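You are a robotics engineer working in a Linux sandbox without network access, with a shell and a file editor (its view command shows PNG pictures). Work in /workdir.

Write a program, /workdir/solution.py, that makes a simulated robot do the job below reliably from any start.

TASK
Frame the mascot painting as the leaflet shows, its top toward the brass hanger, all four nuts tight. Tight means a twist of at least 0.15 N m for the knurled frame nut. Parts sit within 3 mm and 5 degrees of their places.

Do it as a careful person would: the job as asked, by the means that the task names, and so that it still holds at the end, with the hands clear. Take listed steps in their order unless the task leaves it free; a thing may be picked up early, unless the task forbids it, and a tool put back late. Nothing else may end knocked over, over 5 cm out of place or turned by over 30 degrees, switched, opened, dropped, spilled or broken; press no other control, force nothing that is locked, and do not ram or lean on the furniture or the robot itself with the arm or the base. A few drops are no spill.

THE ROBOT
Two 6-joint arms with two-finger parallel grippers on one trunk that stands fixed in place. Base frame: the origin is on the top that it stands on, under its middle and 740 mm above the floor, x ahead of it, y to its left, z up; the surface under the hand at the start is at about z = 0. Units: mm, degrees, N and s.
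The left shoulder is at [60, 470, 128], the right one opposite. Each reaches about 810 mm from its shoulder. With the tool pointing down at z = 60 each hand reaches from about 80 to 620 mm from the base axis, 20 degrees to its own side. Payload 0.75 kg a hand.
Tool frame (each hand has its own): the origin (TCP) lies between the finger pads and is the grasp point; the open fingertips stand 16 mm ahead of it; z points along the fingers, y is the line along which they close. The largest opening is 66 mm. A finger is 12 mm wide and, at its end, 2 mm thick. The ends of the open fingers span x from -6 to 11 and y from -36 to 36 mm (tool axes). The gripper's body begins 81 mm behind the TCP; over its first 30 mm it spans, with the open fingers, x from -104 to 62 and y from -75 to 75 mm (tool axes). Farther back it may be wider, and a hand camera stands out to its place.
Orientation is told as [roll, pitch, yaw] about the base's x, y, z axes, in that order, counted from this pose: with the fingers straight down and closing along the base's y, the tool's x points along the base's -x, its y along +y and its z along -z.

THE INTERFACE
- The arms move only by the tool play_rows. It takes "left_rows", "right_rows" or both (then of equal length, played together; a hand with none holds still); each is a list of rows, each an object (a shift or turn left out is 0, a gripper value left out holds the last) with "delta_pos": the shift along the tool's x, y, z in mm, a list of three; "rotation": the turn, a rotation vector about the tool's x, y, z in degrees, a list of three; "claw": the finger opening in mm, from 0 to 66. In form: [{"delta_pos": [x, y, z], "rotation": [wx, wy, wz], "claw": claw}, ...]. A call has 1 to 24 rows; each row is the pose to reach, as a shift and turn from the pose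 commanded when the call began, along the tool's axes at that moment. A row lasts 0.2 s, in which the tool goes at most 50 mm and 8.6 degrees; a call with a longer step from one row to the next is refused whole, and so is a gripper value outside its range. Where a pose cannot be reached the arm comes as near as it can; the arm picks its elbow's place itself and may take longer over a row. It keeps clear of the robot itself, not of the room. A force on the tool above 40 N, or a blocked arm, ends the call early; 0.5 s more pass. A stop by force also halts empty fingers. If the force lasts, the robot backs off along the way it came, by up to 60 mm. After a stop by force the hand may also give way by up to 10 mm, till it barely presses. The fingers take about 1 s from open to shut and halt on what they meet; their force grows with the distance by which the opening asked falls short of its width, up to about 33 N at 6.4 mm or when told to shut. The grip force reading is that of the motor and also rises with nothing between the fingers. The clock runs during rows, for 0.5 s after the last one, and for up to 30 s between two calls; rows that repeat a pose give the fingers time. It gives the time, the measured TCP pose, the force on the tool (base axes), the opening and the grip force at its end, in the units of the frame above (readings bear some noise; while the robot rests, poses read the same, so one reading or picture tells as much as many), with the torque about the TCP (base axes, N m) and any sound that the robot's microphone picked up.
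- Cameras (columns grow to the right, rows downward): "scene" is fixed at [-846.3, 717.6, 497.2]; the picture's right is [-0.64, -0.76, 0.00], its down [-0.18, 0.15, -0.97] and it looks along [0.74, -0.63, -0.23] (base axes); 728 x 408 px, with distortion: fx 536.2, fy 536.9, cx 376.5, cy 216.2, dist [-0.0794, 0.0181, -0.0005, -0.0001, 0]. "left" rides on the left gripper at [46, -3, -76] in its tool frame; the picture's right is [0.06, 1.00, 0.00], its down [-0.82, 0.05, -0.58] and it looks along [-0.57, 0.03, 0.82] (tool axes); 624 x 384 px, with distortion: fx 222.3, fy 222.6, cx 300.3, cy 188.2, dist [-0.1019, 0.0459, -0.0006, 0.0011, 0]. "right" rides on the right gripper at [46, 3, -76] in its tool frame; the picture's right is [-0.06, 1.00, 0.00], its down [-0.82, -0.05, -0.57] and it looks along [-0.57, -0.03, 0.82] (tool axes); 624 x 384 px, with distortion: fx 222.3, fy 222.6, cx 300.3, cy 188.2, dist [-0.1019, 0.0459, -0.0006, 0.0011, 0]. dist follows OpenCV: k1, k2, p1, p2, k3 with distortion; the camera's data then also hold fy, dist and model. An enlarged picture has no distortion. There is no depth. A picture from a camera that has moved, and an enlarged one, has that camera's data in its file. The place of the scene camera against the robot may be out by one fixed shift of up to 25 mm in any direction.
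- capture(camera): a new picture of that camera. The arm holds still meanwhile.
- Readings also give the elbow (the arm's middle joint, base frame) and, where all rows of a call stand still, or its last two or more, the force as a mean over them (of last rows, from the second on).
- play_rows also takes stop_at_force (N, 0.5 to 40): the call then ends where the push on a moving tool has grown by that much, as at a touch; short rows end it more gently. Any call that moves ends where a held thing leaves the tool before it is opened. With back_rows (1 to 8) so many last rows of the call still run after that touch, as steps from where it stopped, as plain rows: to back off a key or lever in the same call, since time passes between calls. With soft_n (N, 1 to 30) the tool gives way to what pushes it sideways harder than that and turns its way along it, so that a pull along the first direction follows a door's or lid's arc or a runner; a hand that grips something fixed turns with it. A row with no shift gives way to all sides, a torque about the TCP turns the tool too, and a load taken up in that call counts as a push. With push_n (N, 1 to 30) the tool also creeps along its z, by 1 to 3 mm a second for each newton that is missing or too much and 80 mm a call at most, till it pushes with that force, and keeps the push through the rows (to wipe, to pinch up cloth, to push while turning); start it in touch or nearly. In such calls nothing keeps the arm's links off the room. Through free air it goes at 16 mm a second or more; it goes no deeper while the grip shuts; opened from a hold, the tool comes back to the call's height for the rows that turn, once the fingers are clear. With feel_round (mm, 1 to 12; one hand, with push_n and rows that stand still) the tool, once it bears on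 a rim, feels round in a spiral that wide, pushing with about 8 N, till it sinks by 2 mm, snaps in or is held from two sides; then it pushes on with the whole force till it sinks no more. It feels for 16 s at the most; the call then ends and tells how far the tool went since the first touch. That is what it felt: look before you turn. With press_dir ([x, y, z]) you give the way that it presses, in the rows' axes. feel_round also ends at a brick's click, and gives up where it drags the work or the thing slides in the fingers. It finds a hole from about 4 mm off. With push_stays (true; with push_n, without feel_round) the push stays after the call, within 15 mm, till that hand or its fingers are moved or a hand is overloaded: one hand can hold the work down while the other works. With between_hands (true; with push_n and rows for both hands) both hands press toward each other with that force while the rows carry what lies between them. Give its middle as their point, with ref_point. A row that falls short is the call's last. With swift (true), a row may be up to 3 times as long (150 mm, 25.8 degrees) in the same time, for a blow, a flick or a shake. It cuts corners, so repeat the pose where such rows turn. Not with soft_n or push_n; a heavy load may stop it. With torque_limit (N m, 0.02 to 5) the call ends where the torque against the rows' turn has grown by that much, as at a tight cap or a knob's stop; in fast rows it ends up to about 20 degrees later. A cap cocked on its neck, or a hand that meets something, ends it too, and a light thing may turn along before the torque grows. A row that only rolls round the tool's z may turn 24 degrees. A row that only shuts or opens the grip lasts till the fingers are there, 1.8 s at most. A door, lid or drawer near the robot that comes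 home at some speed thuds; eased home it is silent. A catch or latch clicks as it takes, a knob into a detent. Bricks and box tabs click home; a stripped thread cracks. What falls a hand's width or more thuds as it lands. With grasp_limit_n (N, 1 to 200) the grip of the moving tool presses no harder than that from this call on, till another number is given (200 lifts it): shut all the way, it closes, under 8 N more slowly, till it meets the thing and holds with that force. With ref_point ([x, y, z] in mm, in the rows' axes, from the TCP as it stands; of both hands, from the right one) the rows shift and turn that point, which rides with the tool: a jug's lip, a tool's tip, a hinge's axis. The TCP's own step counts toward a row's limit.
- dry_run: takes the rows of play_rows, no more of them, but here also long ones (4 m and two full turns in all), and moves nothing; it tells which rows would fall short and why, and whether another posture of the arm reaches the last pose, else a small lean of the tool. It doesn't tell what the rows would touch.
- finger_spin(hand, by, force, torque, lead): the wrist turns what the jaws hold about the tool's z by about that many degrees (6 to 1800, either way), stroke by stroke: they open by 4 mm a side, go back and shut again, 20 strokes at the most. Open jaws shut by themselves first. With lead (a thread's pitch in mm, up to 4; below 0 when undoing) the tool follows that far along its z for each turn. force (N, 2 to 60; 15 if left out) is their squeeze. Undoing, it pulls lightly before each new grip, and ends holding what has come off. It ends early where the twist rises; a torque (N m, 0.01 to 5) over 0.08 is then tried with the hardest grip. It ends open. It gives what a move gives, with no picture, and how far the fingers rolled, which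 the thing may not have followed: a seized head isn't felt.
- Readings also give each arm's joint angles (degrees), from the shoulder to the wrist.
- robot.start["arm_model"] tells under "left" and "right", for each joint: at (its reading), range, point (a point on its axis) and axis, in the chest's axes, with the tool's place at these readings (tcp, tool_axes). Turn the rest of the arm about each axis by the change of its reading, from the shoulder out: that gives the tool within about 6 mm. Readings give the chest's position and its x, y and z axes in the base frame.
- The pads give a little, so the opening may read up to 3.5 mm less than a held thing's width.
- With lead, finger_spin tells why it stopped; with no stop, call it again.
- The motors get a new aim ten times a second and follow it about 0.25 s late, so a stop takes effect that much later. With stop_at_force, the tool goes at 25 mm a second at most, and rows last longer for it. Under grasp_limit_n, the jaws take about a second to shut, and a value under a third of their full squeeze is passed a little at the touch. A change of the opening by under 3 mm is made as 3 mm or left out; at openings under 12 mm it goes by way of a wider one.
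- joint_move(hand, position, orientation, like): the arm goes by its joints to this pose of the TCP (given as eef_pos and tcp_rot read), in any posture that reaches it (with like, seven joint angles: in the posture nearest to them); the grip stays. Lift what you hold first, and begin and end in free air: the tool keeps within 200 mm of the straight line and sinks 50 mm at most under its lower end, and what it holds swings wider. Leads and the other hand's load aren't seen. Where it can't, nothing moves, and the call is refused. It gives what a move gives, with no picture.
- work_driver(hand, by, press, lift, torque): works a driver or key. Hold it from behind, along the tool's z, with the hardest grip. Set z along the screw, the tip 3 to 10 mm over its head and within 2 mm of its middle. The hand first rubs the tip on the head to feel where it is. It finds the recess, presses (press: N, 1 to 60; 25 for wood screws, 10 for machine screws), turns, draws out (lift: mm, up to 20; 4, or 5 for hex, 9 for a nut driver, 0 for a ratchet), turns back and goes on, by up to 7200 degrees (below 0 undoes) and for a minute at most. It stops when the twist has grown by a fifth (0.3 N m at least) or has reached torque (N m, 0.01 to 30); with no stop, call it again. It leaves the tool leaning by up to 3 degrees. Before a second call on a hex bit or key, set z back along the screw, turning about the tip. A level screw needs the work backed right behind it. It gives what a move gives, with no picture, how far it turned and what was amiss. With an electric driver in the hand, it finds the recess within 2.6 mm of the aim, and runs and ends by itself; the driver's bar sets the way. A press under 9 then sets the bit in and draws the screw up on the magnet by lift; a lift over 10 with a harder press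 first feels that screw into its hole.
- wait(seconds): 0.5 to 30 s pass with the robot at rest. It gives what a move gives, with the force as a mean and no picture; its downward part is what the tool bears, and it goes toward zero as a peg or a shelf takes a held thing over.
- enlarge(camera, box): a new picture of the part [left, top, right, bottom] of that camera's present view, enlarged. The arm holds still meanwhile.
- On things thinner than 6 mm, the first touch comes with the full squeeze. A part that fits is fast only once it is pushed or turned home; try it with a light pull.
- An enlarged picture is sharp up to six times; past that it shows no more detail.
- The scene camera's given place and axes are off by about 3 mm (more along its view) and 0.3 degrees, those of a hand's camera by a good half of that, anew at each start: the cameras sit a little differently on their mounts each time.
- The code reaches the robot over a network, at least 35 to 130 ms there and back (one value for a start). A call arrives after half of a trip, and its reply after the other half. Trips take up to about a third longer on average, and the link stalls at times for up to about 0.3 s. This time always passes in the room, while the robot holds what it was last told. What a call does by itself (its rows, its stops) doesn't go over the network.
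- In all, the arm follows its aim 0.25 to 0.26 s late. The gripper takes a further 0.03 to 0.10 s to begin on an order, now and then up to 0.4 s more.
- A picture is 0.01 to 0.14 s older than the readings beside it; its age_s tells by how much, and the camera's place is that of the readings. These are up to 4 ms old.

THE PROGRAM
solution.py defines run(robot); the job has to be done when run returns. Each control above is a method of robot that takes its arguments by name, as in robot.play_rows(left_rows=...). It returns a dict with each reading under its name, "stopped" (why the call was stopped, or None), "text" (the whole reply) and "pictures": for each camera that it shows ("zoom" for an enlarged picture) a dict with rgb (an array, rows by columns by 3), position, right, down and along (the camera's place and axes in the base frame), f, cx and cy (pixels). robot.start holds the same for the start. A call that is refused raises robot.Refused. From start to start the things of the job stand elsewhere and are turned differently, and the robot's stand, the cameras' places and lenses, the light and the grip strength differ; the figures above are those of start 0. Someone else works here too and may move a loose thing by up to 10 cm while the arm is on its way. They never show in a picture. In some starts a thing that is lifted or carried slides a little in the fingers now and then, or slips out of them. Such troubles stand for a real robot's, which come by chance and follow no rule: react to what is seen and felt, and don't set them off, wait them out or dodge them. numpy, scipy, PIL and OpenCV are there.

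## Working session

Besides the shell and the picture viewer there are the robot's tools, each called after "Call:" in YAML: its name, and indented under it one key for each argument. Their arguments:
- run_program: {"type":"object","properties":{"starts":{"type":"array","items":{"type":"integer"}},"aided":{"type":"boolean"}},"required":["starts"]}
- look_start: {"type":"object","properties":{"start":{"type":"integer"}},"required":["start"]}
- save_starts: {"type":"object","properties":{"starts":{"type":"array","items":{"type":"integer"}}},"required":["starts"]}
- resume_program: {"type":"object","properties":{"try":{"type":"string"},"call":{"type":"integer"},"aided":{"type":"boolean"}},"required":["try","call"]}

Start 0 reads:
time_s: 0.0
left_eef_pos: [330.3, 125.1, 248.1]
left_tcp_rot: [1.0, 0.8, -0.2]
left_contact_force: [-0.8, -0.7, 0.0]
left_ft_torque: [-0.01, 0.0, -0.01]
left_grip_width: 65.9
left_finger_force: 0.0
left_joint angles: [51.9, 17.6, 0.0, 62.5, 0.1, 101.2, 51.7]
left_elbow: [151.1, 353.9, 396.0]
right_eef_pos: [309.0, -171.5, 282.9]
right_tcp_rot: [-0.8, 0.7, 0.4]
right_contact_force: [0.1, 0.6, 0.2]
right_ft_torque: [0.01, 0.0, 0.0]
right_grip_width: 65.9
right_finger_force: 0.1
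right_joint angles: [50.2, 7.8, 0.0, 69.5, 0.1, 103.7, 49.7]
right_elbow: [124.0, -392.9, 416.9]
chest position: [0.1, 0.2, 128.0]
chest axes: [[1.0, 0.0004, 0.0], [-0.0004, 1.0, 0.0], [0.0, 0.0, 1.0]]
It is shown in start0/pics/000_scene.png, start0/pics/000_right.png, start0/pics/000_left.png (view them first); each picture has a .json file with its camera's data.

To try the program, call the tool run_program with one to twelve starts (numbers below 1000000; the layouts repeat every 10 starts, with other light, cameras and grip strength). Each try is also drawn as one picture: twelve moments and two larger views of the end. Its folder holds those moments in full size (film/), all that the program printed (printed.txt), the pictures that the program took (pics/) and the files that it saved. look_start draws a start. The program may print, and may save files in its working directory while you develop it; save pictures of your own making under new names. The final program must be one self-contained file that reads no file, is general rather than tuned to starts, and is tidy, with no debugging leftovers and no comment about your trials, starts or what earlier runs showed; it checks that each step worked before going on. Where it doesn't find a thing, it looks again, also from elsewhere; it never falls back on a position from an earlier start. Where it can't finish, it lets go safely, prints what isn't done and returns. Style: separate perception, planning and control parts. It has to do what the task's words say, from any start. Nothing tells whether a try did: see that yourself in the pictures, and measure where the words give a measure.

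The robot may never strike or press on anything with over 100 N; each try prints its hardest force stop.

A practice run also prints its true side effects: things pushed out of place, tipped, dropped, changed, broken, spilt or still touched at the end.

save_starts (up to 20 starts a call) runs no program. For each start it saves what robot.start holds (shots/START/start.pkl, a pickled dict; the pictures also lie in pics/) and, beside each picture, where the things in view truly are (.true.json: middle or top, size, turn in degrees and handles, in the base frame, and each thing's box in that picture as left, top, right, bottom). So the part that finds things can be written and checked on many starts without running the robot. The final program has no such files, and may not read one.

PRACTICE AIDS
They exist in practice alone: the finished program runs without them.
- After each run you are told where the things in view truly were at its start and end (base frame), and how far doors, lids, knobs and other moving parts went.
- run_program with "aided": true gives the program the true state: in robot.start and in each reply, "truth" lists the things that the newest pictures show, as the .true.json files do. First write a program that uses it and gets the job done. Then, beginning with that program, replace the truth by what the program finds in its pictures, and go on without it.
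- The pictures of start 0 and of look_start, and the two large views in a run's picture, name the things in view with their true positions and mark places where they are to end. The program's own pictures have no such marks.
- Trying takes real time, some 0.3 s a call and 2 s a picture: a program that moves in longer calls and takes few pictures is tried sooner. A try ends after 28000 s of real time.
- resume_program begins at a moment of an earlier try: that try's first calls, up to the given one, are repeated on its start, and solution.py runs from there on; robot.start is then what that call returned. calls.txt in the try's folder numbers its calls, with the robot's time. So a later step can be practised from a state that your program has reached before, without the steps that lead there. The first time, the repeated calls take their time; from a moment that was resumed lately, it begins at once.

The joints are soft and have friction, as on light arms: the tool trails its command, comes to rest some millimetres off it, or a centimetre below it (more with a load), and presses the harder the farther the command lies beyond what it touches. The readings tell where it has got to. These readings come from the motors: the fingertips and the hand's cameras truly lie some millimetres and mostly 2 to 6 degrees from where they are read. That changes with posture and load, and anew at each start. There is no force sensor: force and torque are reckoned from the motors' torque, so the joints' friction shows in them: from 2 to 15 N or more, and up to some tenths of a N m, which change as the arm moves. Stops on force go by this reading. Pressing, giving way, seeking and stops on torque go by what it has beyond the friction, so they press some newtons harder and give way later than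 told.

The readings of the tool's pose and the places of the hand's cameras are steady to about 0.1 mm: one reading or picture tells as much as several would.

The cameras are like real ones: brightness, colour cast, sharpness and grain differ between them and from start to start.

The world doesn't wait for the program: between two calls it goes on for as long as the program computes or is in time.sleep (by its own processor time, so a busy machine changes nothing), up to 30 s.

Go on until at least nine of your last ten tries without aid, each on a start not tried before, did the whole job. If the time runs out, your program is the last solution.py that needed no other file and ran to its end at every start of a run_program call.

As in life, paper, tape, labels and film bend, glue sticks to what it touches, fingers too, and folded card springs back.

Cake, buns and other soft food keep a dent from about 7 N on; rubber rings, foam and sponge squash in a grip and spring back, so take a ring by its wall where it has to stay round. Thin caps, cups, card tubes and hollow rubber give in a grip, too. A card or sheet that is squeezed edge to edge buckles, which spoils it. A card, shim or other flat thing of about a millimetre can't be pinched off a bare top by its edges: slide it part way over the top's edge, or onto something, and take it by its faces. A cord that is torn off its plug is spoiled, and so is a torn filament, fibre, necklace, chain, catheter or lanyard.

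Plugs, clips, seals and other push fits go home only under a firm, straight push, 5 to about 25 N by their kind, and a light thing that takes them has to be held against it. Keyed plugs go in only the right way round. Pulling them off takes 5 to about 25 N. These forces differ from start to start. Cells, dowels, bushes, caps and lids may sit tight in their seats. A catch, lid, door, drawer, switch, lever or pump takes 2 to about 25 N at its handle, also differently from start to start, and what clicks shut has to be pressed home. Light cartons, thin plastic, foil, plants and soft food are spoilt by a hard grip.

```bash
cd /workdir; ls -laR . | head -60; cat start0/pics/*.json; nproc; free -g; python3 -c "import cv2, scipy, numpy; print(cv2.__version__, scipy.__version__, numpy.__version__)"
```

```text
.:
total 16
drwxr-xr-x  4 agent agent 4096 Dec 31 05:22 .
drwxr-xr-x 22 root  root  4096 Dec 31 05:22 ..
drwxr-xr-x  2 agent agent 4096 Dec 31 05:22 pics
drwxr-xr-x  3 agent agent 4096 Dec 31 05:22 start0

./pics:
total 8
drwxr-xr-x 2 agent agent 4096 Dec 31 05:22 .
drwxr-xr-x 4 agent agent 4096 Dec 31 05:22 ..

./start0:
total 12
drwxr-xr-x 3 agent agent 4096 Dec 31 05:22 .
drwxr-xr-x 4 agent agent 4096 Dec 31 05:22 ..
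drwxr-xr-x 2 agent agent 4096 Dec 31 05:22 pics

./start0/pics:
total 944
drwxr-xr-x 2 agent agent   4096 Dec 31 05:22 .
drwxr-xr-x 3 agent agent   4096 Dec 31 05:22 ..
-rw-r--r-- 1 agent agent    274 Jan  1  1970 000_left.json
-rw-r--r-- 1 agent agent 276283 Jan  1  1970 000_left.png
-rw-r--r-- 1 agent agent    275 Jan  1  1970 000_right.json
-rw-r--r-- 1 agent agent 285258 Jan  1  1970 000_right.png
-rw-r--r-- 1 agent agent    276 Jan  1  1970 000_scene.json
-rw-r--r-- 1 agent agent 378751 Jan  1  1970 000_scene.png
{"position": [285.5, 121.7, 324.9], "right": [-0.0575, 0.9982, 0.0181], "down": [0.8247, 0.0373, 0.5643], "along": [0.5626, 0.0473, -0.8254], "f": 222.3, "cx": 300.3, "cy": 188.2, "fy": 222.6, "dist": [-0.1019, 0.0459, -0.0006, 0.0011, 0], "model": "radial", "age_s": 0.025}{"position": [263.4, -167.7, 358.5], "right": [0.0514, 0.9985, -0.0149], "down": [0.8244, -0.034, 0.565], "along": [0.5638, -0.0413, -0.8249], "f": 222.3, "cx": 300.3, "cy": 188.2, "fy": 222.6, "dist": [-0.1019, 0.0459, -0.0006, 0.0011, 0], "model": "radial", "age_s": 0.033}{"position": [-846.3, 717.6, 497.2], "right": [-0.6443, -0.7648, 0.0], "down": [-0.1758, 0.1481, -0.9732], "along": [0.7443, -0.627, -0.2299], "f": 536.2, "cx": 376.5, "cy": 216.2, "fy": 536.9, "dist": [-0.0794, 0.0181, -0.0005, -0.0001, 0], "model": "radial", "age_s": 0.089}2
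               total        used        free      shared  buff/cache   available
Mem:               3           0           3           0           0           3
Swap:              0           0           0
4.12.0 1.16.1 2.3.5
```

View /workdir/start0/pics/000_scene.png

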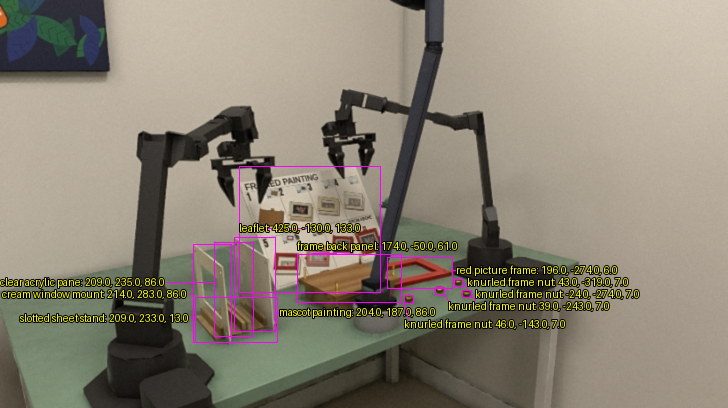

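View /workdir/start0/pics/000_right.png

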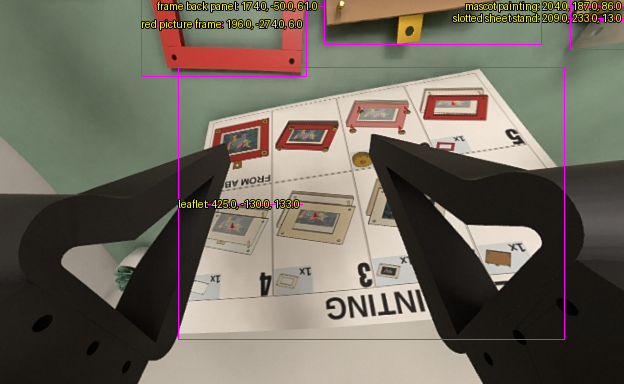

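View /workdir/start0/pics/000_left.png

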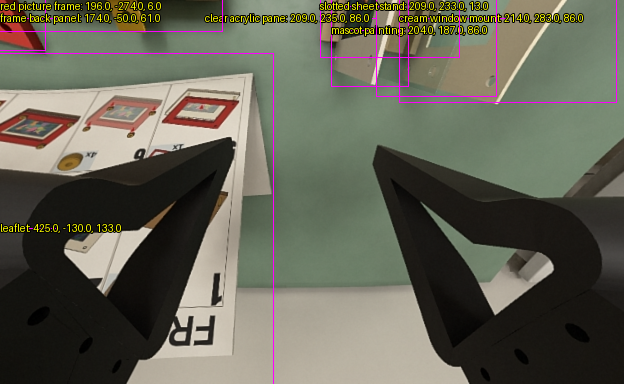

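Call:
save_starts:
  starts: [0,1,2,3,4,5,6,7,8,9,10,11,12,13,14,15,16,17,18,19]

```text
shots/0: start.pkl, pics/000_scene.true.json, pics/000_right.true.json, pics/000_left.true.json
shots/1: start.pkl, pics/000_scene.true.json, pics/000_right.true.json, pics/000_left.true.json
shots/2: start.pkl, pics/000_scene.true.json, pics/000_right.true.json, pics/000_left.true.json
shots/3: start.pkl, pics/000_scene.true.json, pics/000_right.true.json, pics/000_left.true.json
shots/4: start.pkl, pics/000_scene.true.json, pics/000_right.true.json, pics/000_left.true.json
shots/5: start.pkl, pics/000_scene.true.json, pics/000_right.true.json, pics/000_left.true.json
shots/6: start.pkl, pics/000_scene.true.json, pics/000_right.true.json, pics/000_left.true.json
shots/7: start.pkl, pics/000_scene.true.json, pics/000_right.true.json, pics/000_left.true.json
shots/8: start.pkl, pics/000_scene.true.json, pics/000_right.true.json, pics/000_left.true.json
shots/9: start.pkl, pics/000_scene.true.json, pics/000_right.true.json, pics/000_left.true.json
shots/10: start.pkl, pics/000_scene.true.json, pics/000_right.true.json, pics/000_left.true.json
shots/11: start.pkl, pics/000_scene.true.json, pics/000_right.true.json, pics/000_left.true.json
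shots/12: start.pkl, pics/000_scene.true.json, pics/000_right.true.json, pics/000_left.true.json
shots/13: start.pkl, pics/000_scene.true.json, pics/000_right.true.json, pics/000_left.true.json
shots/14: start.pkl, pics/000_scene.true.json, pics/000_right.true.json, pics/000_left.true.json
shots/15: start.pkl, pics/000_scene.true.json, pics/000_right.true.json, pics/000_left.true.json
shots/16: start.pkl, pics/000_scene.true.json, pics/000_right.true.json, pics/000_left.true.json
shots/17: start.pkl, pics/000_scene.true.json, pics/000_right.true.json, pics/000_left.true.json
shots/18: start.pkl, pics/000_scene.true.json, pics/000_right.true.json, pics/000_left.true.json
shots/19: start.pkl, pics/000_scene.true.json, pics/000_right.true.json, pics/000_left.true.json
```

Call:
look_start:
  start: 1

```text
time_s: 0.0
left_eef_pos: [426.3, 368.8, 249.1]
left_tcp_rot: [0.3, 1.1, -0.1]
left_contact_force: [0.6, -0.3, 0.5]
left_ft_torque: [-0.03, 0.0, -0.02]
left_grip_width: 65.9
left_finger_force: 0.0
left_joint angles: [15.4, 5.0, 0.0, 79.8, 0.0, 96.4, 15.3]
left_elbow: [141.9, 447.1, 422.0]
right_eef_pos: [300.4, -469.9, 324.0]
right_tcp_rot: [0.0, 1.0, -0.2]
right_contact_force: [-0.3, -1.4, -0.5]
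right_ft_torque: [0.01, -0.02, -0.01]
right_grip_width: 65.9
right_finger_force: 0.0
right_joint angles: [0.0, -19.0, 0.0, 91.0, 0.0, 109.0, 0.2]
right_elbow: [19.1, -469.9, 431.1]
chest position: [0.3, 0.1, 128.1]
chest axes: [[1.0, 0.0, 0.0], [0.0, 1.0, 0.0], [0.0, 0.0, 1.0]]
pictures: runs/002_start1/pics/000_scene.png, runs/002_start1/pics/000_right.png, runs/002_start1/pics/000_left.png
```

```bash
cd /workdir; cat shots/0/pics/000_scene.true.json; echo; python3 -c "
import pickle
d=pickle.load(open('shots/0/start.pkl','rb'))
for k,v in d.items():
    if k=='pictures':
        for c,p in v.items(): print(c,{a:(b if a!='rgb' else b.shape) for a,b in p.items()})
    else: print(k,':',v)
"
```

```text
{"time_s": 0.0, "things": [{"name": "mascot painting", "centre": [204.0, 187.0, 86.0], "size": [200.0, 160.0, 3.0], "yaw": -6.0, "tilt": 89, "foot_top_z": [6.0, 166.0], "box": [234, 237, 275, 331]}, {"name": "cream window mount", "centre": [214.0, 283.0, 86.0], "size": [200.0, 160.0, 2.0], "yaw": -6.0, "tilt": 89, "foot_top_z": [6.0, 166.0], "box": [193, 244, 231, 342]}, {"name": "clear acrylic pane", "centre": [209.0, 235.0, 86.0], "size": [200.0, 160.0, 3.0], "yaw": -6.0, "tilt": 89, "foot_top_z": [6.0, 166.0], "box": [214, 242, 253, 336]}, {"name": "red picture frame", "centre": [196.0, -274.0, 6.0], "size": [200.0, 160.0, 12.0], "yaw": -99.0, "tilt": 0, "foot_top_z": [0.0, 12.0], "box": [387, 257, 452, 288]}, {"name": "knurled frame nut", "centre": [46.0, -143.0, 7.0], "size": [22.0, 22.0, 13.0], "yaw": -96.0, "tilt": 0, "foot_top_z": [0.0, 13.0], "box": [404, 295, 413, 303]}, {"name": "knurled frame nut", "centre": [39.0, -243.0, 7.0], "size": [22.0, 22.0, 13.0], "yaw": -65.0, "tilt": 0, "foot_top_z": [0.0, 13.0], "box": [435, 287, 444, 294]}, {"name": "knurled frame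 nut", "centre": [43.0, -319.0, 7.0], "size": [22.0, 22.0, 13.0], "yaw": -82.0, "tilt": 0, "foot_top_z": [0.0, 13.0], "box": [454, 279, 463, 286]}, {"name": "knurled frame nut", "centre": [-24.0, -274.0, 7.0], "size": [22.0, 22.0, 13.0], "yaw": -81.0, "tilt": 0, "foot_top_z": [0.0, 13.0], "box": [462, 290, 471, 297]}, {"name": "leaflet", "centre": [425.0, -130.0, 133.0], "size": [420.0, 193.0, 265.0], "yaw": -85.0, "tilt": 0, "foot_top_z": [0.0, 265.0], "box": [239, 166, 380, 292]}, {"name": "slotted sheet stand", "centre": [209.0, 233.0, 13.0], "size": [140.0, 140.0, 26.0], "yaw": -96.0, "tilt": 0, "foot_top_z": [0.0, 26.0], "box": [195, 297, 277, 342]}, {"name": "frame back panel", "centre": [174.0, -50.0, 61.0], "size": [200.0, 188.0, 41.0], "yaw": -90.0, "tilt": 0, "foot_top_z": [40.0, 81.0], "box": [297, 254, 401, 302]}]}
stopped : None
text : time_s: 0.0
left_eef_pos: [330.3, 125.1, 248.1]
left_tcp_rot: [1.0, 0.8, -0.2]
left_contact_force: [-0.8, -0.7, 0.0]
left_ft_torque: [-0.01, 0.0, -0.01]
left_grip_width: 65.9
left_finger_force: 0.0
left_joint angles: [51.9, 17.6, 0.0, 62.5, 0.1, 101.2, 51.7]
left_elbow: [151.1, 353.9, 396.0]
right_eef_pos: [309.0, -171.5, 282.9]
right_tcp_rot: [-0.8, 0.7, 0.4]
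right_contact_force: [0.1, 0.6, 0.2]
right_ft_torque: [0.01, 0.0, 0.0]
right_grip_width: 65.9
right_finger_force: 0.1
right_joint angles: [50.2, 7.8, 0.0, 69.5, 0.1, 103.7, 49.7]
right_elbow: [124.0, -392.9, 416.9]
chest position: [0.1, 0.2, 128.0]
chest axes: [[1.0, 0.0004, 0.0], [-0.0004, 1.0, 0.0], [0.0, 0.0, 1.0]]
time_s : 0.0
left_eef_pos : [330.3, 125.1, 248.1]
left_tcp_rot : [1.0, 0.8, -0.2]
left_contact_force : [-0.8, -0.7, 0.0]
left_ft_torque : [-0.01, 0.0, -0.01]
left_grip_width : 65.9
left_finger_force : 0.0
left_joint angles : [51.9, 17.6, 0.0, 62.5, 0.1, 101.2, 51.7]
left_elbow : [151.1, 353.9, 396.0]
right_eef_pos : [309.0, -171.5, 282.9]
right_tcp_rot : [-0.8, 0.7, 0.4]
right_contact_force : [0.1, 0.6, 0.2]
right_ft_torque : [0.01, 0.0, 0.0]
right_grip_width : 65.9
right_finger_force : 0.1
right_joint angles : [50.2, 7.8, 0.0, 69.5, 0.1, 103.7, 49.7]
right_elbow : [124.0, -392.9, 416.9]
chest position : [0.1, 0.2, 128.0]
chest axes : [[1.0, 0.0004, 0.0], [-0.0004, 1.0, 0.0], [0.0, 0.0, 1.0]]
scene {'position': array([-846.3,  717.6,  497.2]), 'right': array([-0.6443, -0.7648,  0.    ]), 'down': array([-0.1758,  0.1481, -0.9732]), 'along': array([ 0.7443, -0.627 , -0.2299]), 'f': 536.2, 'cx': 376.5, 'cy': 216.2, 'fy': 536.9, 'dist': array([-0.0794,  0.0181, -0.0005, -0.0001,  0.    ]), 'model': 'radial', 'age_s': 0.089, 'rgb': (408, 728, 3)}
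right {'position': array([ 263.4, -167.7,  358.5]), 'right': array([ 0.0514,  0.9985, -0.0149]), 'down': array([ 0.8244, -0.034 ,  0.565 ]), 'along': array([ 0.5638, -0.0413, -0.8249]), 'f': 222.3, 'cx': 300.3, 'cy': 188.2, 'fy': 222.6, 'dist': array([-0.1019,  0.0459, -0.0006,  0.0011,  0.    ]), 'model': 'radial', 'age_s': 0.033, 'rgb': (384, 624, 3)}
left {'position': array([285.5, 121.7, 324.9]), 'right': array([-0.0575,  0.9982,  0.0181]), 'down': array([0.8247, 0.0373, 0.5643]), 'along': array([ 0.5626,  0.0473, -0.8254]), 'f': 222.3, 'cx': 300.3, 'cy': 188.2, 'fy': 222.6, 'dist': array([-0.1019,  0.0459, -0.0006,  0.0011,  0.    ]), 'model': 'radial', 'age_s': 0.025, 'rgb': (384, 624, 3)}
arm_model : {'left': {'at': [51.9, 17.58, 0.0, 62.5, 0.05, 101.2, 51.68], 'range': [[-175.0, 175.0], [-104.0, 70.0], [0.0, 0.0], [2.0, 178.0], [-175.0, 175.0], [-105.0, 126.0], [-175.0, 175.0]], 'point': [[60.0, 470.0, -48.0], [60.0, 470.0, 0.0], [60.0, 470.0, 0.0], [150.9, 354.0, 268.0], [272.5, 199.0, 302.5], [333.3, 121.5, 319.7], [331.8, 123.3, 215.0]], 'axis': [[0.0, 0.0, -1.0], [0.7869, 0.617, 0.0], [0.0, 0.0, 0.0], [0.7869, 0.617, 0.0], [-0.6078, 0.7752, -0.1723], [0.787, 0.6169, -0.0009], [0.0145, -0.0171, 0.9997]], 'slides': [False, False, False, False, False, False, False], 'tcp': [330.5, 124.9, 120.0], 'tool_axes': [[-0.9999, 0.0031, 0.0138], [0.0033, 0.9999, 0.017], [-0.0137, 0.0171, -0.9998]]}, 'right': {'at': [50.16, 7.84, 0.0, 69.55, 0.06, 103.74, 49.7], 'range': [[-175.0, 175.0], [-104.0, 70.0], [0.0, 0.0], [2.0, 178.0], [-175.0, 175.0], [-105.0, 126.0], [-175.0, 175.0]], 'point': [[60.0, -470.0, -48.0], [60.0, -470.0, 0.0], [60.0, -470.0, 0.0], [124.0, -393.3, 289.1], [249.1, -243.4, 332.8], [311.6, -168.5, 354.6], [310.2, -170.0, 249.9]], 'axis': [[0.0, 0.0, 1.0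], [-0.7678, 0.6407, 0.0], [0.0, 0.0, 0.0], [-0.7678, 0.6407, 0.0], [0.6253, 0.7493, 0.2183], [-0.7679, 0.6405, 0.0011], [-0.0135, -0.0145, -0.9998]], 'slides': [False, False, False, False, False, False, False], 'tcp': [309.0, -171.4, 154.9], 'tool_axes': [[-0.9999, -0.0073, 0.0128], [-0.0075, 0.9999, -0.0144], [-0.0127, -0.0145, -0.9998]]}}
```

View /workdir/runs/002_start1/pics/000_scene.png

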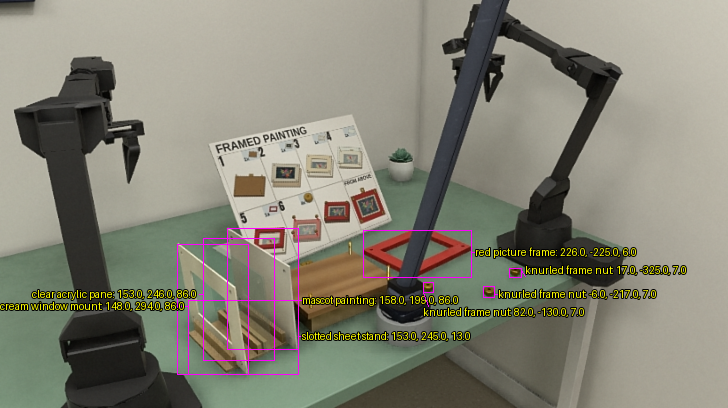

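```bash
cd /workdir; python3 -c "
import pickle, json, numpy as np, cv2
ims=[]
for s in range(20):
    d=pickle.load(open(f'shots/{s}/start.pkl','rb'))
    th={}
    for c in ['scene','left','right']:
        for t in json.load(open(f'shots/{s}/pics/000_{c}.true.json'))['things']:
            th[(t['name'],tuple(t['centre']))]=t
    print('start',s,'scene',d['pictures']['scene']['position'],d['pictures']['scene']['f'],d['pictures']['scene']['rgb'].shape,'L',d['left_eef_pos'],'R',d['right_eef_pos'], d['pictures']['left']['f'], d['pictures']['left']['rgb'].shape, d['chest position'])
    if s<11:
      for k,t in sorted(th.items()): print('    ',t['name'],t['centre'],t['size'],t['yaw'],t['tilt'],t['foot_top_z'], {a:b for a,b in t.items() if a not in ('name','centre','size','yaw','tilt','foot_top_z','box')})
    ims.append(d['pictures']['scene']['rgb'])
for n in range(2):
    g=np.vstack([np.hstack([cv2.resize(i,(728,408)) for i in ims[n*6+r*2:n*6+r*2+2]]) for r in range(3)])
    cv2.imwrite(f'pics/all{n}.png',g[:,:,::-1])
"
```

```text
start 0 scene [-846.3  717.6  497.2] 536.2 (408, 728, 3) L [330.3, 125.1, 248.1] R [309.0, -171.5, 282.9] 222.3 (384, 624, 3) [0.1, 0.2, 128.0]
     clear acrylic pane [209.0, 235.0, 86.0] [200.0, 160.0, 3.0] -6.0 89 [6.0, 166.0] {}
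     cream window mount [214.0, 283.0, 86.0] [200.0, 160.0, 2.0] -6.0 89 [6.0, 166.0] {}
     frame back panel [174.0, -50.0, 61.0] [200.0, 188.0, 41.0] -90.0 0 [40.0, 81.0] {}
     knurled frame nut [-24.0, -274.0, 7.0] [22.0, 22.0, 13.0] -81.0 0 [0.0, 13.0] {}
     knurled frame nut [39.0, -243.0, 7.0] [22.0, 22.0, 13.0] -65.0 0 [0.0, 13.0] {}
     knurled frame nut [43.0, -319.0, 7.0] [22.0, 22.0, 13.0] -82.0 0 [0.0, 13.0] {}
     knurled frame nut [46.0, -143.0, 7.0] [22.0, 22.0, 13.0] -96.0 0 [0.0, 13.0] {}
     leaflet [425.0, -130.0, 133.0] [420.0, 193.0, 265.0] -85.0 0 [0.0, 265.0] {}
     mascot painting [204.0, 187.0, 86.0] [200.0, 160.0, 3.0] -6.0 89 [6.0, 166.0] {}
     red picture frame [196.0, -274.0, 6.0] [200.0, 160.0, 12.0] -99.0 0 [0.0, 12.0] {}
     slotted sheet stand [209.0, 233.0, 13.0] [140.0, 140.0, 26.0] -96.0 0 [0.0, 26.0] {}
start 1 scene [-607.7  523.2  556.5] 536.2 (408, 728, 3) L [426.3, 368.8, 249.1] R [300.4, -469.9, 324.0] 222.3 (384, 624, 3) [0.3, 0.1, 128.1]
     clear acrylic pane [153.0, 246.0, 86.0] [200.0, 160.0, 3.0] 6.0 89 [6.0, 166.0] {}
     cream window mount [148.0, 294.0, 86.0] [200.0, 160.0, 2.0] 6.0 89 [6.0, 166.0] {}
     knurled frame nut [-6.0, -217.0, 7.0] [22.0, 22.0, 13.0] -60.0 0 [0.0, 13.0] {}
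     knurled frame nut [17.0, -325.0, 7.0] [22.0, 22.0, 13.0] -55.0 0 [0.0, 13.0] {}
     knurled frame nut [82.0, -130.0, 7.0] [22.0, 22.0, 13.0] -73.0 0 [0.0, 13.0] {}
     mascot painting [158.0, 199.0, 86.0] [200.0, 160.0, 3.0] 6.0 89 [6.0, 166.0] {}
     red picture frame [226.0, -225.0, 6.0] [200.0, 160.0, 12.0] -84.0 0 [0.0, 12.0] {}
     slotted sheet stand [153.0, 245.0, 13.0] [140.0, 140.0, 26.0] -84.0 0 [0.0, 26.0] {}
start 2 scene [-525.7  938.4  540.4] 536.2 (408, 728, 3) L [340.5, 91.4, 247.7] R [317.3, -153.8, 248.9] 222.3 (384, 624, 3) [-0.1, -0.1, 128.0]
     clear acrylic pane [166.0, 205.0, 86.0] [200.0, 160.0, 3.0] 13.0 89 [6.0, 166.0] {}
     cream window mount [155.0, 252.0, 86.0] [200.0, 160.0, 2.0] 13.0 89 [6.0, 166.0] {}
     frame back panel [174.0, -50.0, 61.0] [200.0, 188.0, 41.0] -90.0 0 [40.0, 81.0] {}
     knurled frame nut [-4.0, -157.0, 7.0] [22.0, 22.0, 13.0] -123.0 0 [0.0, 13.0] {}
     knurled frame nut [-3.0, -218.0, 7.0] [22.0, 22.0, 13.0] -82.0 0 [0.0, 13.0] {}
     knurled frame nut [62.0, -271.0, 7.0] [22.0, 22.0, 13.0] -107.0 0 [0.0, 13.0] {}
     knurled frame nut [74.0, -351.0, 7.0] [22.0, 22.0, 13.0] -85.0 0 [0.0, 13.0] {}
     leaflet [468.0, -86.0, 133.0] [420.0, 193.0, 265.0] -101.0 0 [0.0, 265.0] {}
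     mascot painting [177.0, 158.0, 86.0] [200.0, 160.0, 3.0] 13.0 89 [6.0, 166.0] {}
     red picture frame [195.0, -246.0, 6.0] [200.0, 160.0, 12.0] -82.0 0 [0.0, 12.0] {}
     slotted sheet stand [166.0, 203.0, 13.0] [140.0, 140.0, 26.0] -77.0 0 [0.0, 26.0] {}
start 3 scene [-878.4  672.4  657.2] 536.2 (408, 728, 3) L [326.5, 351.8, 315.6] R [300.7, -470.5, 324.3] 222.3 (384, 624, 3) [0.0, 0.1, 127.9]
     clear acrylic pane [191.0, 306.0, 86.0] [200.0, 160.0, 3.0] 25.0 89 [6.0, 166.0] {}
     cream window mount [171.0, 349.0, 86.0] [200.0, 160.0, 2.0] 25.0 89 [6.0, 166.0] {}
     frame back panel [174.0, 50.0, 61.0] [200.0, 188.0, 41.0] -90.0 0 [40.0, 81.0] {}
     knurled frame nut [7.0, -242.0, 7.0] [22.0, 22.0, 13.0] -106.0 0 [0.0, 13.0] {}
     knurled frame nut [40.0, -156.0, 7.0] [22.0, 22.0, 13.0] -55.0 0 [0.0, 13.0] {}
     knurled frame nut [63.0, -269.0, 7.0] [22.0, 22.0, 13.0] -107.0 0 [0.0, 13.0] {}
     knurled frame nut [71.0, -100.0, 7.0] [22.0, 22.0, 13.0] -61.0 0 [0.0, 13.0] {}
     leaflet [480.0, 4.0, 133.0] [420.0, 193.0, 265.0] -83.0 0 [0.0, 265.0] {}
     mascot painting [212.0, 262.0, 86.0] [200.0, 160.0, 3.0] 25.0 89 [6.0, 166.0] {}
     red picture frame [189.0, -243.0, 6.0] [200.0, 160.0, 12.0] -87.0 0 [0.0, 12.0] {}
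     slotted sheet stand [192.0, 304.0, 13.0] [140.0, 140.0, 26.0] -65.0 0 [0.0, 26.0] {}
start 4 scene [-601.3  440.   472.5] 536.2 (408, 728, 3) L [330.7, 256.0, 249.9] R [286.3, -25.0, 247.3] 222.3 (384, 624, 3) [0.1, -0.1, 128.0]
     clear acrylic pane [185.0, 258.0, 86.0] [200.0, 160.0, 3.0] -9.0 89 [6.0, 166.0] {}
     cream window mount [193.0, 306.0, 86.0] [200.0, 160.0, 2.0] -9.0 89 [6.0, 166.0] {}
     frame back panel [174.0, 50.0, 61.0] [200.0, 188.0, 41.0] -90.0 0 [40.0, 81.0] {}
     knurled frame nut [-2.0, -222.0, 7.0] [22.0, 22.0, 13.0] -123.0 0 [0.0, 13.0] {}
     knurled frame nut [56.0, -112.0, 7.0] [22.0, 22.0, 13.0] -102.0 0 [0.0, 13.0] {}
     knurled frame nut [76.0, -179.0, 7.0] [22.0, 22.0, 13.0] -96.0 0 [0.0, 13.0] {}
     knurled frame nut [133.0, -340.0, 7.0] [22.0, 22.0, 13.0] -87.0 0 [0.0, 13.0] {}
     leaflet [452.0, 186.0, 133.0] [420.0, 193.0, 265.0] -76.0 0 [0.0, 265.0] {}
     mascot painting [177.0, 211.0, 86.0] [200.0, 160.0, 3.0] -9.0 89 [6.0, 166.0] {}
     red picture frame [215.0, -186.0, 6.0] [200.0, 160.0, 12.0] -70.0 0 [0.0, 12.0] {}
     slotted sheet stand [185.0, 257.0, 13.0] [140.0, 140.0, 26.0] -99.0 0 [0.0, 26.0] {}
start 5 scene [-155.1 -294.2 1049.3] 414.3 (408, 728, 3) L [326.3, 356.1, 250.0] R [300.4, -470.2, 324.3] 222.3 (384, 624, 3) [-0.0, -0.0, 127.9]
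     clear acrylic pane [216.0, 260.0, 86.0] [200.0, 160.0, 3.0] 17.0 89 [6.0, 166.0] {}
     cream window mount [202.0, 306.0, 86.0] [200.0, 160.0, 2.0] 17.0 89 [6.0, 166.0] {}
     frame back panel [174.0, 50.0, 61.0] [200.0, 188.0, 41.0] -90.0 0 [40.0, 81.0] {}
     knurled frame nut [-31.0, -121.0, 7.0] [22.0, 22.0, 13.0] -102.0 0 [0.0, 13.0] {}
     knurled frame nut [19.0, -174.0, 7.0] [22.0, 22.0, 13.0] -125.0 0 [0.0, 13.0] {}
     knurled frame nut [45.0, -287.0, 7.0] [22.0, 22.0, 13.0] -55.0 0 [0.0, 13.0] {}
     knurled frame nut [74.0, -52.0, 7.0] [22.0, 22.0, 13.0] -125.0 0 [0.0, 13.0] {}
     leaflet [475.0, 42.0, 133.0] [420.0, 193.0, 265.0] -96.0 0 [0.0, 265.0] {}
     mascot painting [230.0, 214.0, 86.0] [200.0, 160.0, 3.0] 17.0 89 [6.0, 166.0] {}
     red picture frame [214.0, -181.0, 6.0] [200.0, 160.0, 12.0] -77.0 0 [0.0, 12.0] {}
     slotted sheet stand [217.0, 258.0, 13.0] [140.0, 140.0, 26.0] -73.0 0 [0.0, 26.0] {}
start 6 scene [-519.3  547.   506.8] 536.2 (408, 728, 3) L [282.2, 61.6, 278.4] R [319.0, -150.8, 248.9] 222.3 (384, 624, 3) [-0.1, 0.1, 128.0]
     clear acrylic pane [131.0, 236.0, 86.0] [200.0, 160.0, 3.0] -30.0 89 [6.0, 166.0] {}
     cream window mount [155.0, 278.0, 86.0] [200.0, 160.0, 2.0] -30.0 89 [6.0, 166.0] {}
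     frame back panel [174.0, -50.0, 61.0] [200.0, 188.0, 41.0] -90.0 0 [40.0, 81.0] {}
     knurled frame nut [67.0, -172.0, 7.0] [22.0, 22.0, 13.0] -116.0 0 [0.0, 13.0] {}
     knurled frame nut [130.0, -314.0, 7.0] [22.0, 22.0, 13.0] -96.0 0 [0.0, 13.0] {}
     knurled frame nut [137.0, -374.0, 7.0] [22.0, 22.0, 13.0] -61.0 0 [0.0, 13.0] {}
     leaflet [403.0, 65.0, 133.0] [420.0, 193.0, 265.0] -86.0 0 [0.0, 265.0] {}
     mascot painting [107.0, 195.0, 86.0] [200.0, 160.0, 3.0] -30.0 89 [6.0, 166.0] {}
     red picture frame [270.0, -335.0, 6.0] [200.0, 160.0, 12.0] -97.0 0 [0.0, 12.0] {}
     slotted sheet stand [130.0, 235.0, 13.0] [140.0, 140.0, 26.0] -120.0 0 [0.0, 26.0] {}
start 7 scene [-491.2  576.2  556.6] 536.2 (408, 728, 3) L [335.6, 109.0, 247.9] R [323.1, -140.7, 248.5] 222.3 (384, 624, 3) [-0.0, -0.0, 128.2]
     clear acrylic pane [136.0, 248.0, 86.0] [200.0, 160.0, 3.0] 31.0 89 [6.0, 166.0] {}
     cream window mount [111.0, 290.0, 86.0] [200.0, 160.0, 2.0] 31.0 89 [6.0, 166.0] {}
     frame back panel [174.0, -50.0, 61.0] [200.0, 188.0, 41.0] -90.0 0 [40.0, 81.0] {}
     knurled frame nut [-8.0, -341.0, 7.0] [22.0, 22.0, 13.0] -111.0 0 [0.0, 13.0] {}
     knurled frame nut [34.0, -114.0, 7.0] [22.0, 22.0, 13.0] -63.0 0 [0.0, 13.0] {}
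     knurled frame nut [80.0, -226.0, 7.0] [22.0, 22.0, 13.0] -93.0 0 [0.0, 13.0] {}
     knurled frame nut [87.0, -295.0, 7.0] [22.0, 22.0, 13.0] -60.0 0 [0.0, 13.0] {}
     leaflet [435.0, -65.0, 133.0] [420.0, 193.0, 265.0] -84.0 0 [0.0, 265.0] {}
     mascot painting [160.0, 207.0, 86.0] [200.0, 160.0, 3.0] 31.0 89 [6.0, 166.0] {}
     red picture frame [206.0, -265.0, 6.0] [200.0, 160.0, 12.0] -93.0 0 [0.0, 12.0] {}
     slotted sheet stand [136.0, 247.0, 13.0] [140.0, 140.0, 26.0] -59.0 0 [0.0, 26.0] {}
start 8 scene [  -6.6  186.6 1058.3] 435.5 (408, 728, 3) L [295.6, 296.6, 325.8] R [300.4, -469.0, 323.9] 222.3 (384, 624, 3) [0.0, -0.0, 128.0]
     clear acrylic pane [125.0, 270.0, 86.0] [200.0, 160.0, 3.0] 5.0 89 [6.0, 166.0] {}
     cream window mount [121.0, 318.0, 86.0] [200.0, 160.0, 2.0] 5.0 89 [6.0, 166.0] {}
     frame back panel [174.0, 50.0, 61.0] [200.0, 188.0, 41.0] -90.0 0 [40.0, 81.0] {}
     knurled frame nut [-7.0, -307.0, 7.0] [22.0, 22.0, 13.0] -80.0 0 [0.0, 13.0] {}
     knurled frame nut [13.0, -257.0, 7.0] [22.0, 22.0, 13.0] -64.0 0 [0.0, 13.0] {}
     knurled frame nut [28.0, -83.0, 7.0] [22.0, 22.0, 13.0] -82.0 0 [0.0, 13.0] {}
     knurled frame nut [76.0, -33.0, 7.0] [22.0, 22.0, 13.0] -95.0 0 [0.0, 13.0] {}
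     leaflet [473.0, -22.0, 133.0] [420.0, 193.0, 265.0] -108.0 0 [0.0, 265.0] {}
     mascot painting [129.0, 222.0, 86.0] [200.0, 160.0, 3.0] 5.0 89 [6.0, 166.0] {}
     red picture frame [205.0, -176.0, 6.0] [200.0, 160.0, 12.0] -87.0 0 [0.0, 12.0] {}
     slotted sheet stand [125.0, 268.0, 13.0] [140.0, 140.0, 26.0] -85.0 0 [0.0, 26.0] {}
start 9 scene [-439.6  595.   427.2] 536.2 (408, 728, 3) L [286.4, 34.2, 247.1] R [309.6, -281.8, 325.6] 222.3 (384, 624, 3) [0.1, -0.0, 127.9]
     clear acrylic pane [205.0, 180.0, 86.0] [200.0, 160.0, 3.0] -19.0 89 [6.0, 166.0] {}
     cream window mount [221.0, 226.0, 86.0] [200.0, 160.0, 2.0] -19.0 89 [6.0, 166.0] {}
     frame back panel [174.0, -50.0, 61.0] [200.0, 188.0, 41.0] -90.0 0 [40.0, 81.0] {}
     knurled frame nut [-20.0, -219.0, 7.0] [22.0, 22.0, 13.0] -76.0 0 [0.0, 13.0] {}
     knurled frame nut [-6.0, -345.0, 7.0] [22.0, 22.0, 13.0] -96.0 0 [0.0, 13.0] {}
     knurled frame nut [21.0, -136.0, 7.0] [22.0, 22.0, 13.0] -84.0 0 [0.0, 13.0] {}
     knurled frame nut [45.0, -305.0, 7.0] [22.0, 22.0, 13.0] -74.0 0 [0.0, 13.0] {}
     leaflet [494.0, -48.0, 133.0] [420.0, 193.0, 265.0] -92.0 0 [0.0, 265.0] {}
     mascot painting [189.0, 135.0, 86.0] [200.0, 160.0, 3.0] -19.0 89 [6.0, 166.0] {}
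     red picture frame [193.0, -262.0, 6.0] [200.0, 160.0, 12.0] -73.0 0 [0.0, 12.0] {}
     slotted sheet stand [204.0, 179.0, 13.0] [140.0, 140.0, 26.0] -109.0 0 [0.0, 26.0] {}
start 10 scene [-376.7  688.8  379.4] 536.2 (408, 728, 3) L [334.6, 113.4, 270.4] R [316.0, -156.3, 248.9] 222.3 (384, 624, 3) [0.0, -0.1, 127.9]
     clear acrylic pane [209.0, 235.0, 86.0] [200.0, 160.0, 3.0] -6.0 89 [6.0, 166.0] {}
     cream window mount [214.0, 283.0, 86.0] [200.0, 160.0, 2.0] -6.0 89 [6.0, 166.0] {}
     frame back panel [174.0, -50.0, 61.0] [200.0, 188.0, 41.0] -90.0 0 [40.0, 81.0] {}
     knurled frame nut [-24.0, -274.0, 7.0] [22.0, 22.0, 13.0] -81.0 0 [0.0, 13.0] {}
     knurled frame nut [39.0, -243.0, 7.0] [22.0, 22.0, 13.0] -65.0 0 [0.0, 13.0] {}
     knurled frame nut [43.0, -319.0, 7.0] [22.0, 22.0, 13.0] -82.0 0 [0.0, 13.0] {}
     leaflet [424.0, -130.0, 133.0] [420.0, 193.0, 265.0] -85.0 0 [0.0, 265.0] {}
     mascot painting [204.0, 187.0, 86.0] [200.0, 160.0, 3.0] -6.0 89 [6.0, 166.0] {}
     red picture frame [196.0, -274.0, 6.0] [200.0, 160.0, 12.0] -99.0 0 [0.0, 12.0] {}
     slotted sheet stand [209.0, 233.0, 13.0] [140.0, 140.0, 26.0] -96.0 0 [0.0, 26.0] {}
start 11 scene [-154.8 -104.6 1076.3] 449.0 (408, 728, 3) L [265.8, 323.7, 370.5] R [300.5, -470.0, 324.0] 222.3 (384, 624, 3) [0.1, 0.1, 128.0]
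start 12 scene [-602.3 -502.6  431.4] 536.2 (408, 728, 3) L [331.6, 120.3, 248.7] R [313.7, -161.3, 249.1] 222.3 (384, 624, 3) [-0.0, -0.1, 128.0]
start 13 scene [-113.2  -59.7 1162.7] 475.3 (408, 728, 3) L [403.0, 420.7, 281.5] R [300.6, -470.5, 324.3] 222.3 (384, 624, 3) [0.2, 0.0, 128.1]
start 14 scene [-558.7  540.7  421.2] 536.2 (408, 728, 3) L [384.7, 286.4, 249.1] R [300.6, -468.9, 324.1] 222.3 (384, 624, 3) [0.1, 0.2, 127.9]
start 15 scene [-112.1  -44.6 1132.1] 444.1 (408, 728, 3) L [351.8, 419.1, 249.8] R [300.6, -470.1, 324.5] 222.3 (384, 624, 3) [-0.0, -0.1, 127.9]
start 16 scene [-465.9  611.   478. ] 536.2 (408, 728, 3) L [343.2, 83.3, 247.4] R [317.8, -153.2, 248.6] 222.3 (384, 624, 3) [0.2, -0.1, 128.0]
start 17 scene [-564.8  585.2  368.2] 536.2 (408, 728, 3) L [320.2, 149.2, 248.7] R [312.5, -164.5, 291.0] 222.3 (384, 624, 3) [-0.1, 0.0, 128.0]
start 18 scene [-640.1 -523.3  458.3] 536.2 (408, 728, 3) L [289.7, 387.1, 353.9] R [300.5, -468.9, 324.1] 222.3 (384, 624, 3) [0.1, -0.0, 128.1]
start 19 scene [-537.9  713.4  464.7] 517.4 (408, 728, 3) L [300.2, 470.1, 317.5] R [301.2, -325.8, 323.9] 222.3 (384, 624, 3) [0.1, 0.0, 127.9]
```

View /workdir/pics/all0.png

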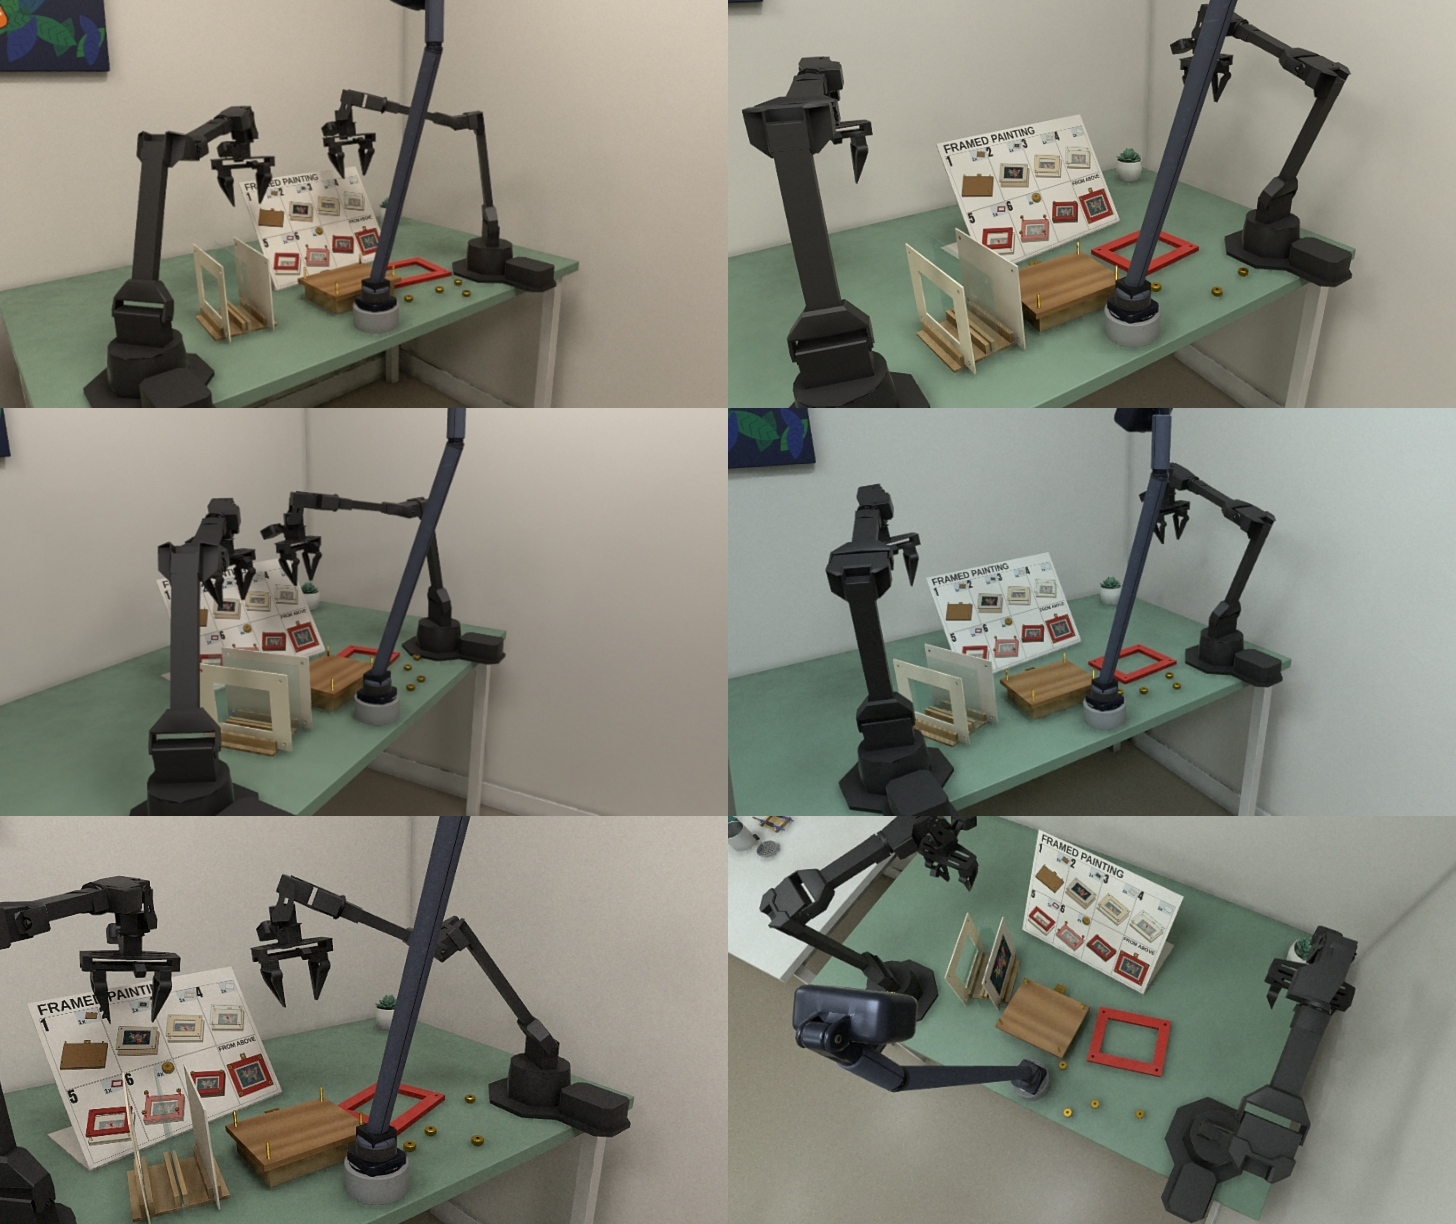

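View /workdir/pics/all1.png

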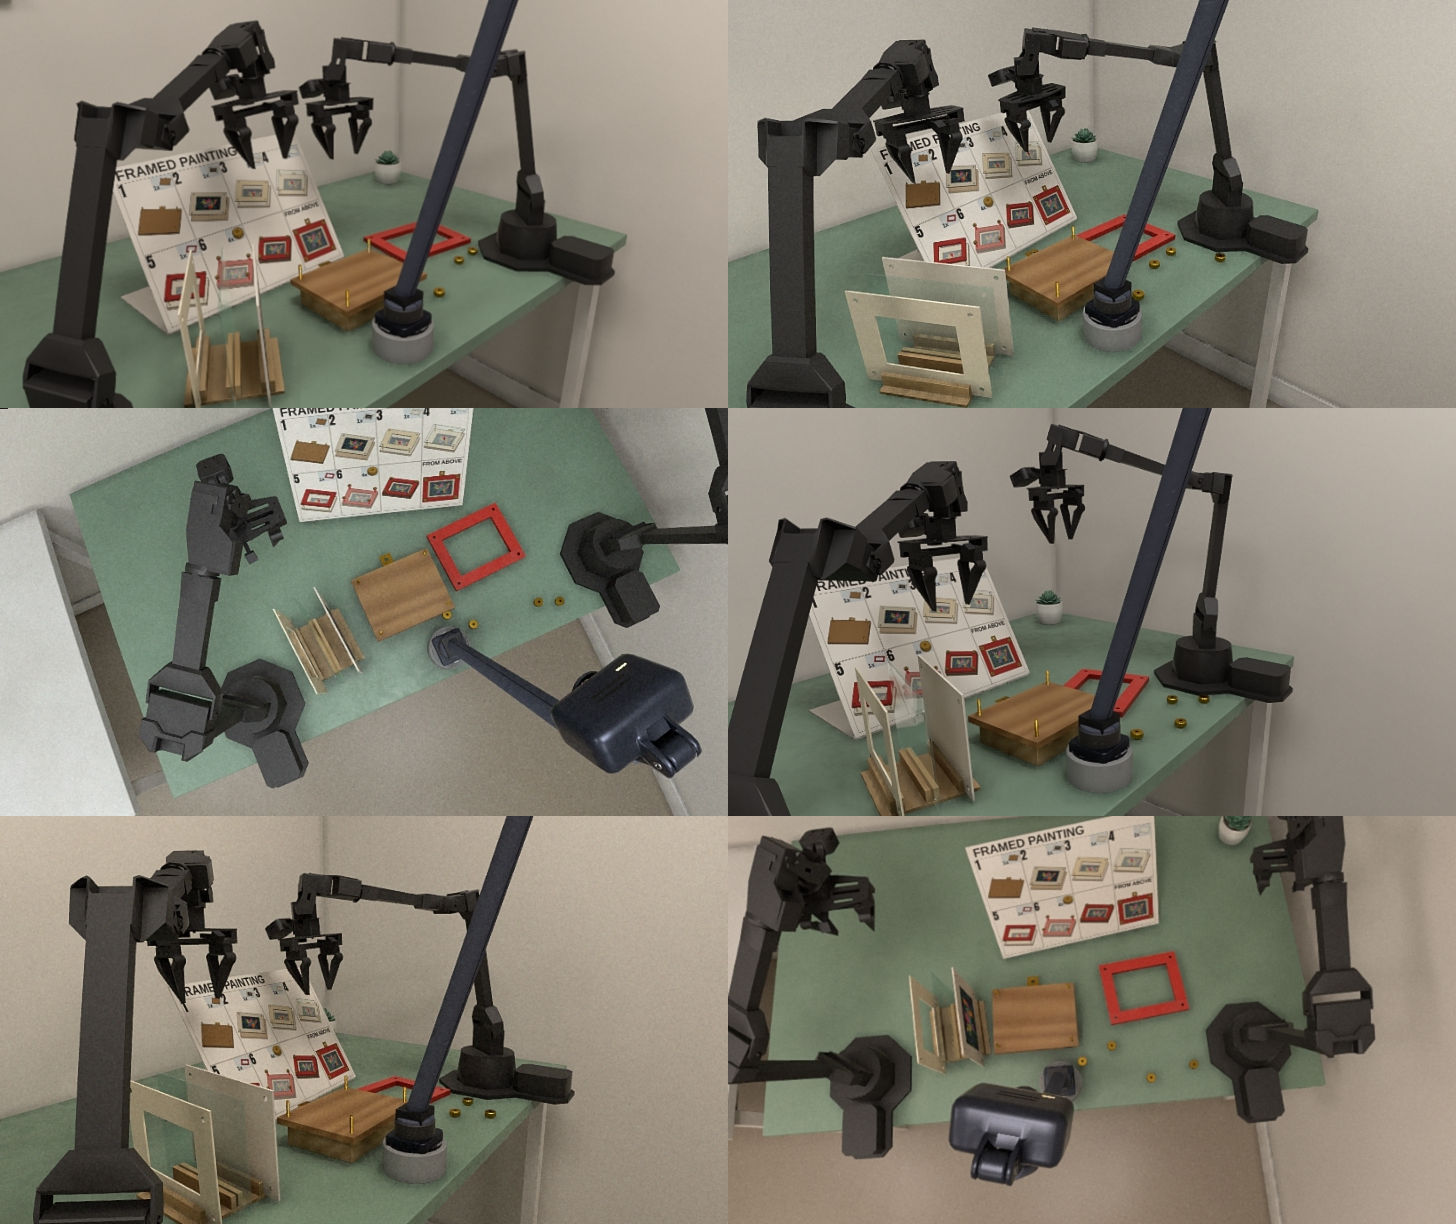

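```bash
cd /workdir; cat > solution.py <<'EOF'
import numpy as np
def run(robot):
    tr = robot.start.get("truth")
    print(tr)
    th = tr if isinstance(tr, list) else None
    print(type(tr))
    import pickle
    pickle.dump(robot.start, open("start.pkl","wb"))
    print([a for a in dir(robot) if not a.startswith('_')])
    for box in ([300,5,465,185],[305,10,385,90],[375,40,455,120],[295,70,375,150],[360,100,440,180],[210,90,300,200],[260,155,370,245],[355,180,450,270],[320,235,425,310]):
        r = robot.enlarge(camera="scene", box=box)
        print(r["text"][:600]); print({k:(v if k!='rgb' else v.shape) for k,v in r["pictures"]["zoom"].items()})
EOF
```

```text
(no output)
```

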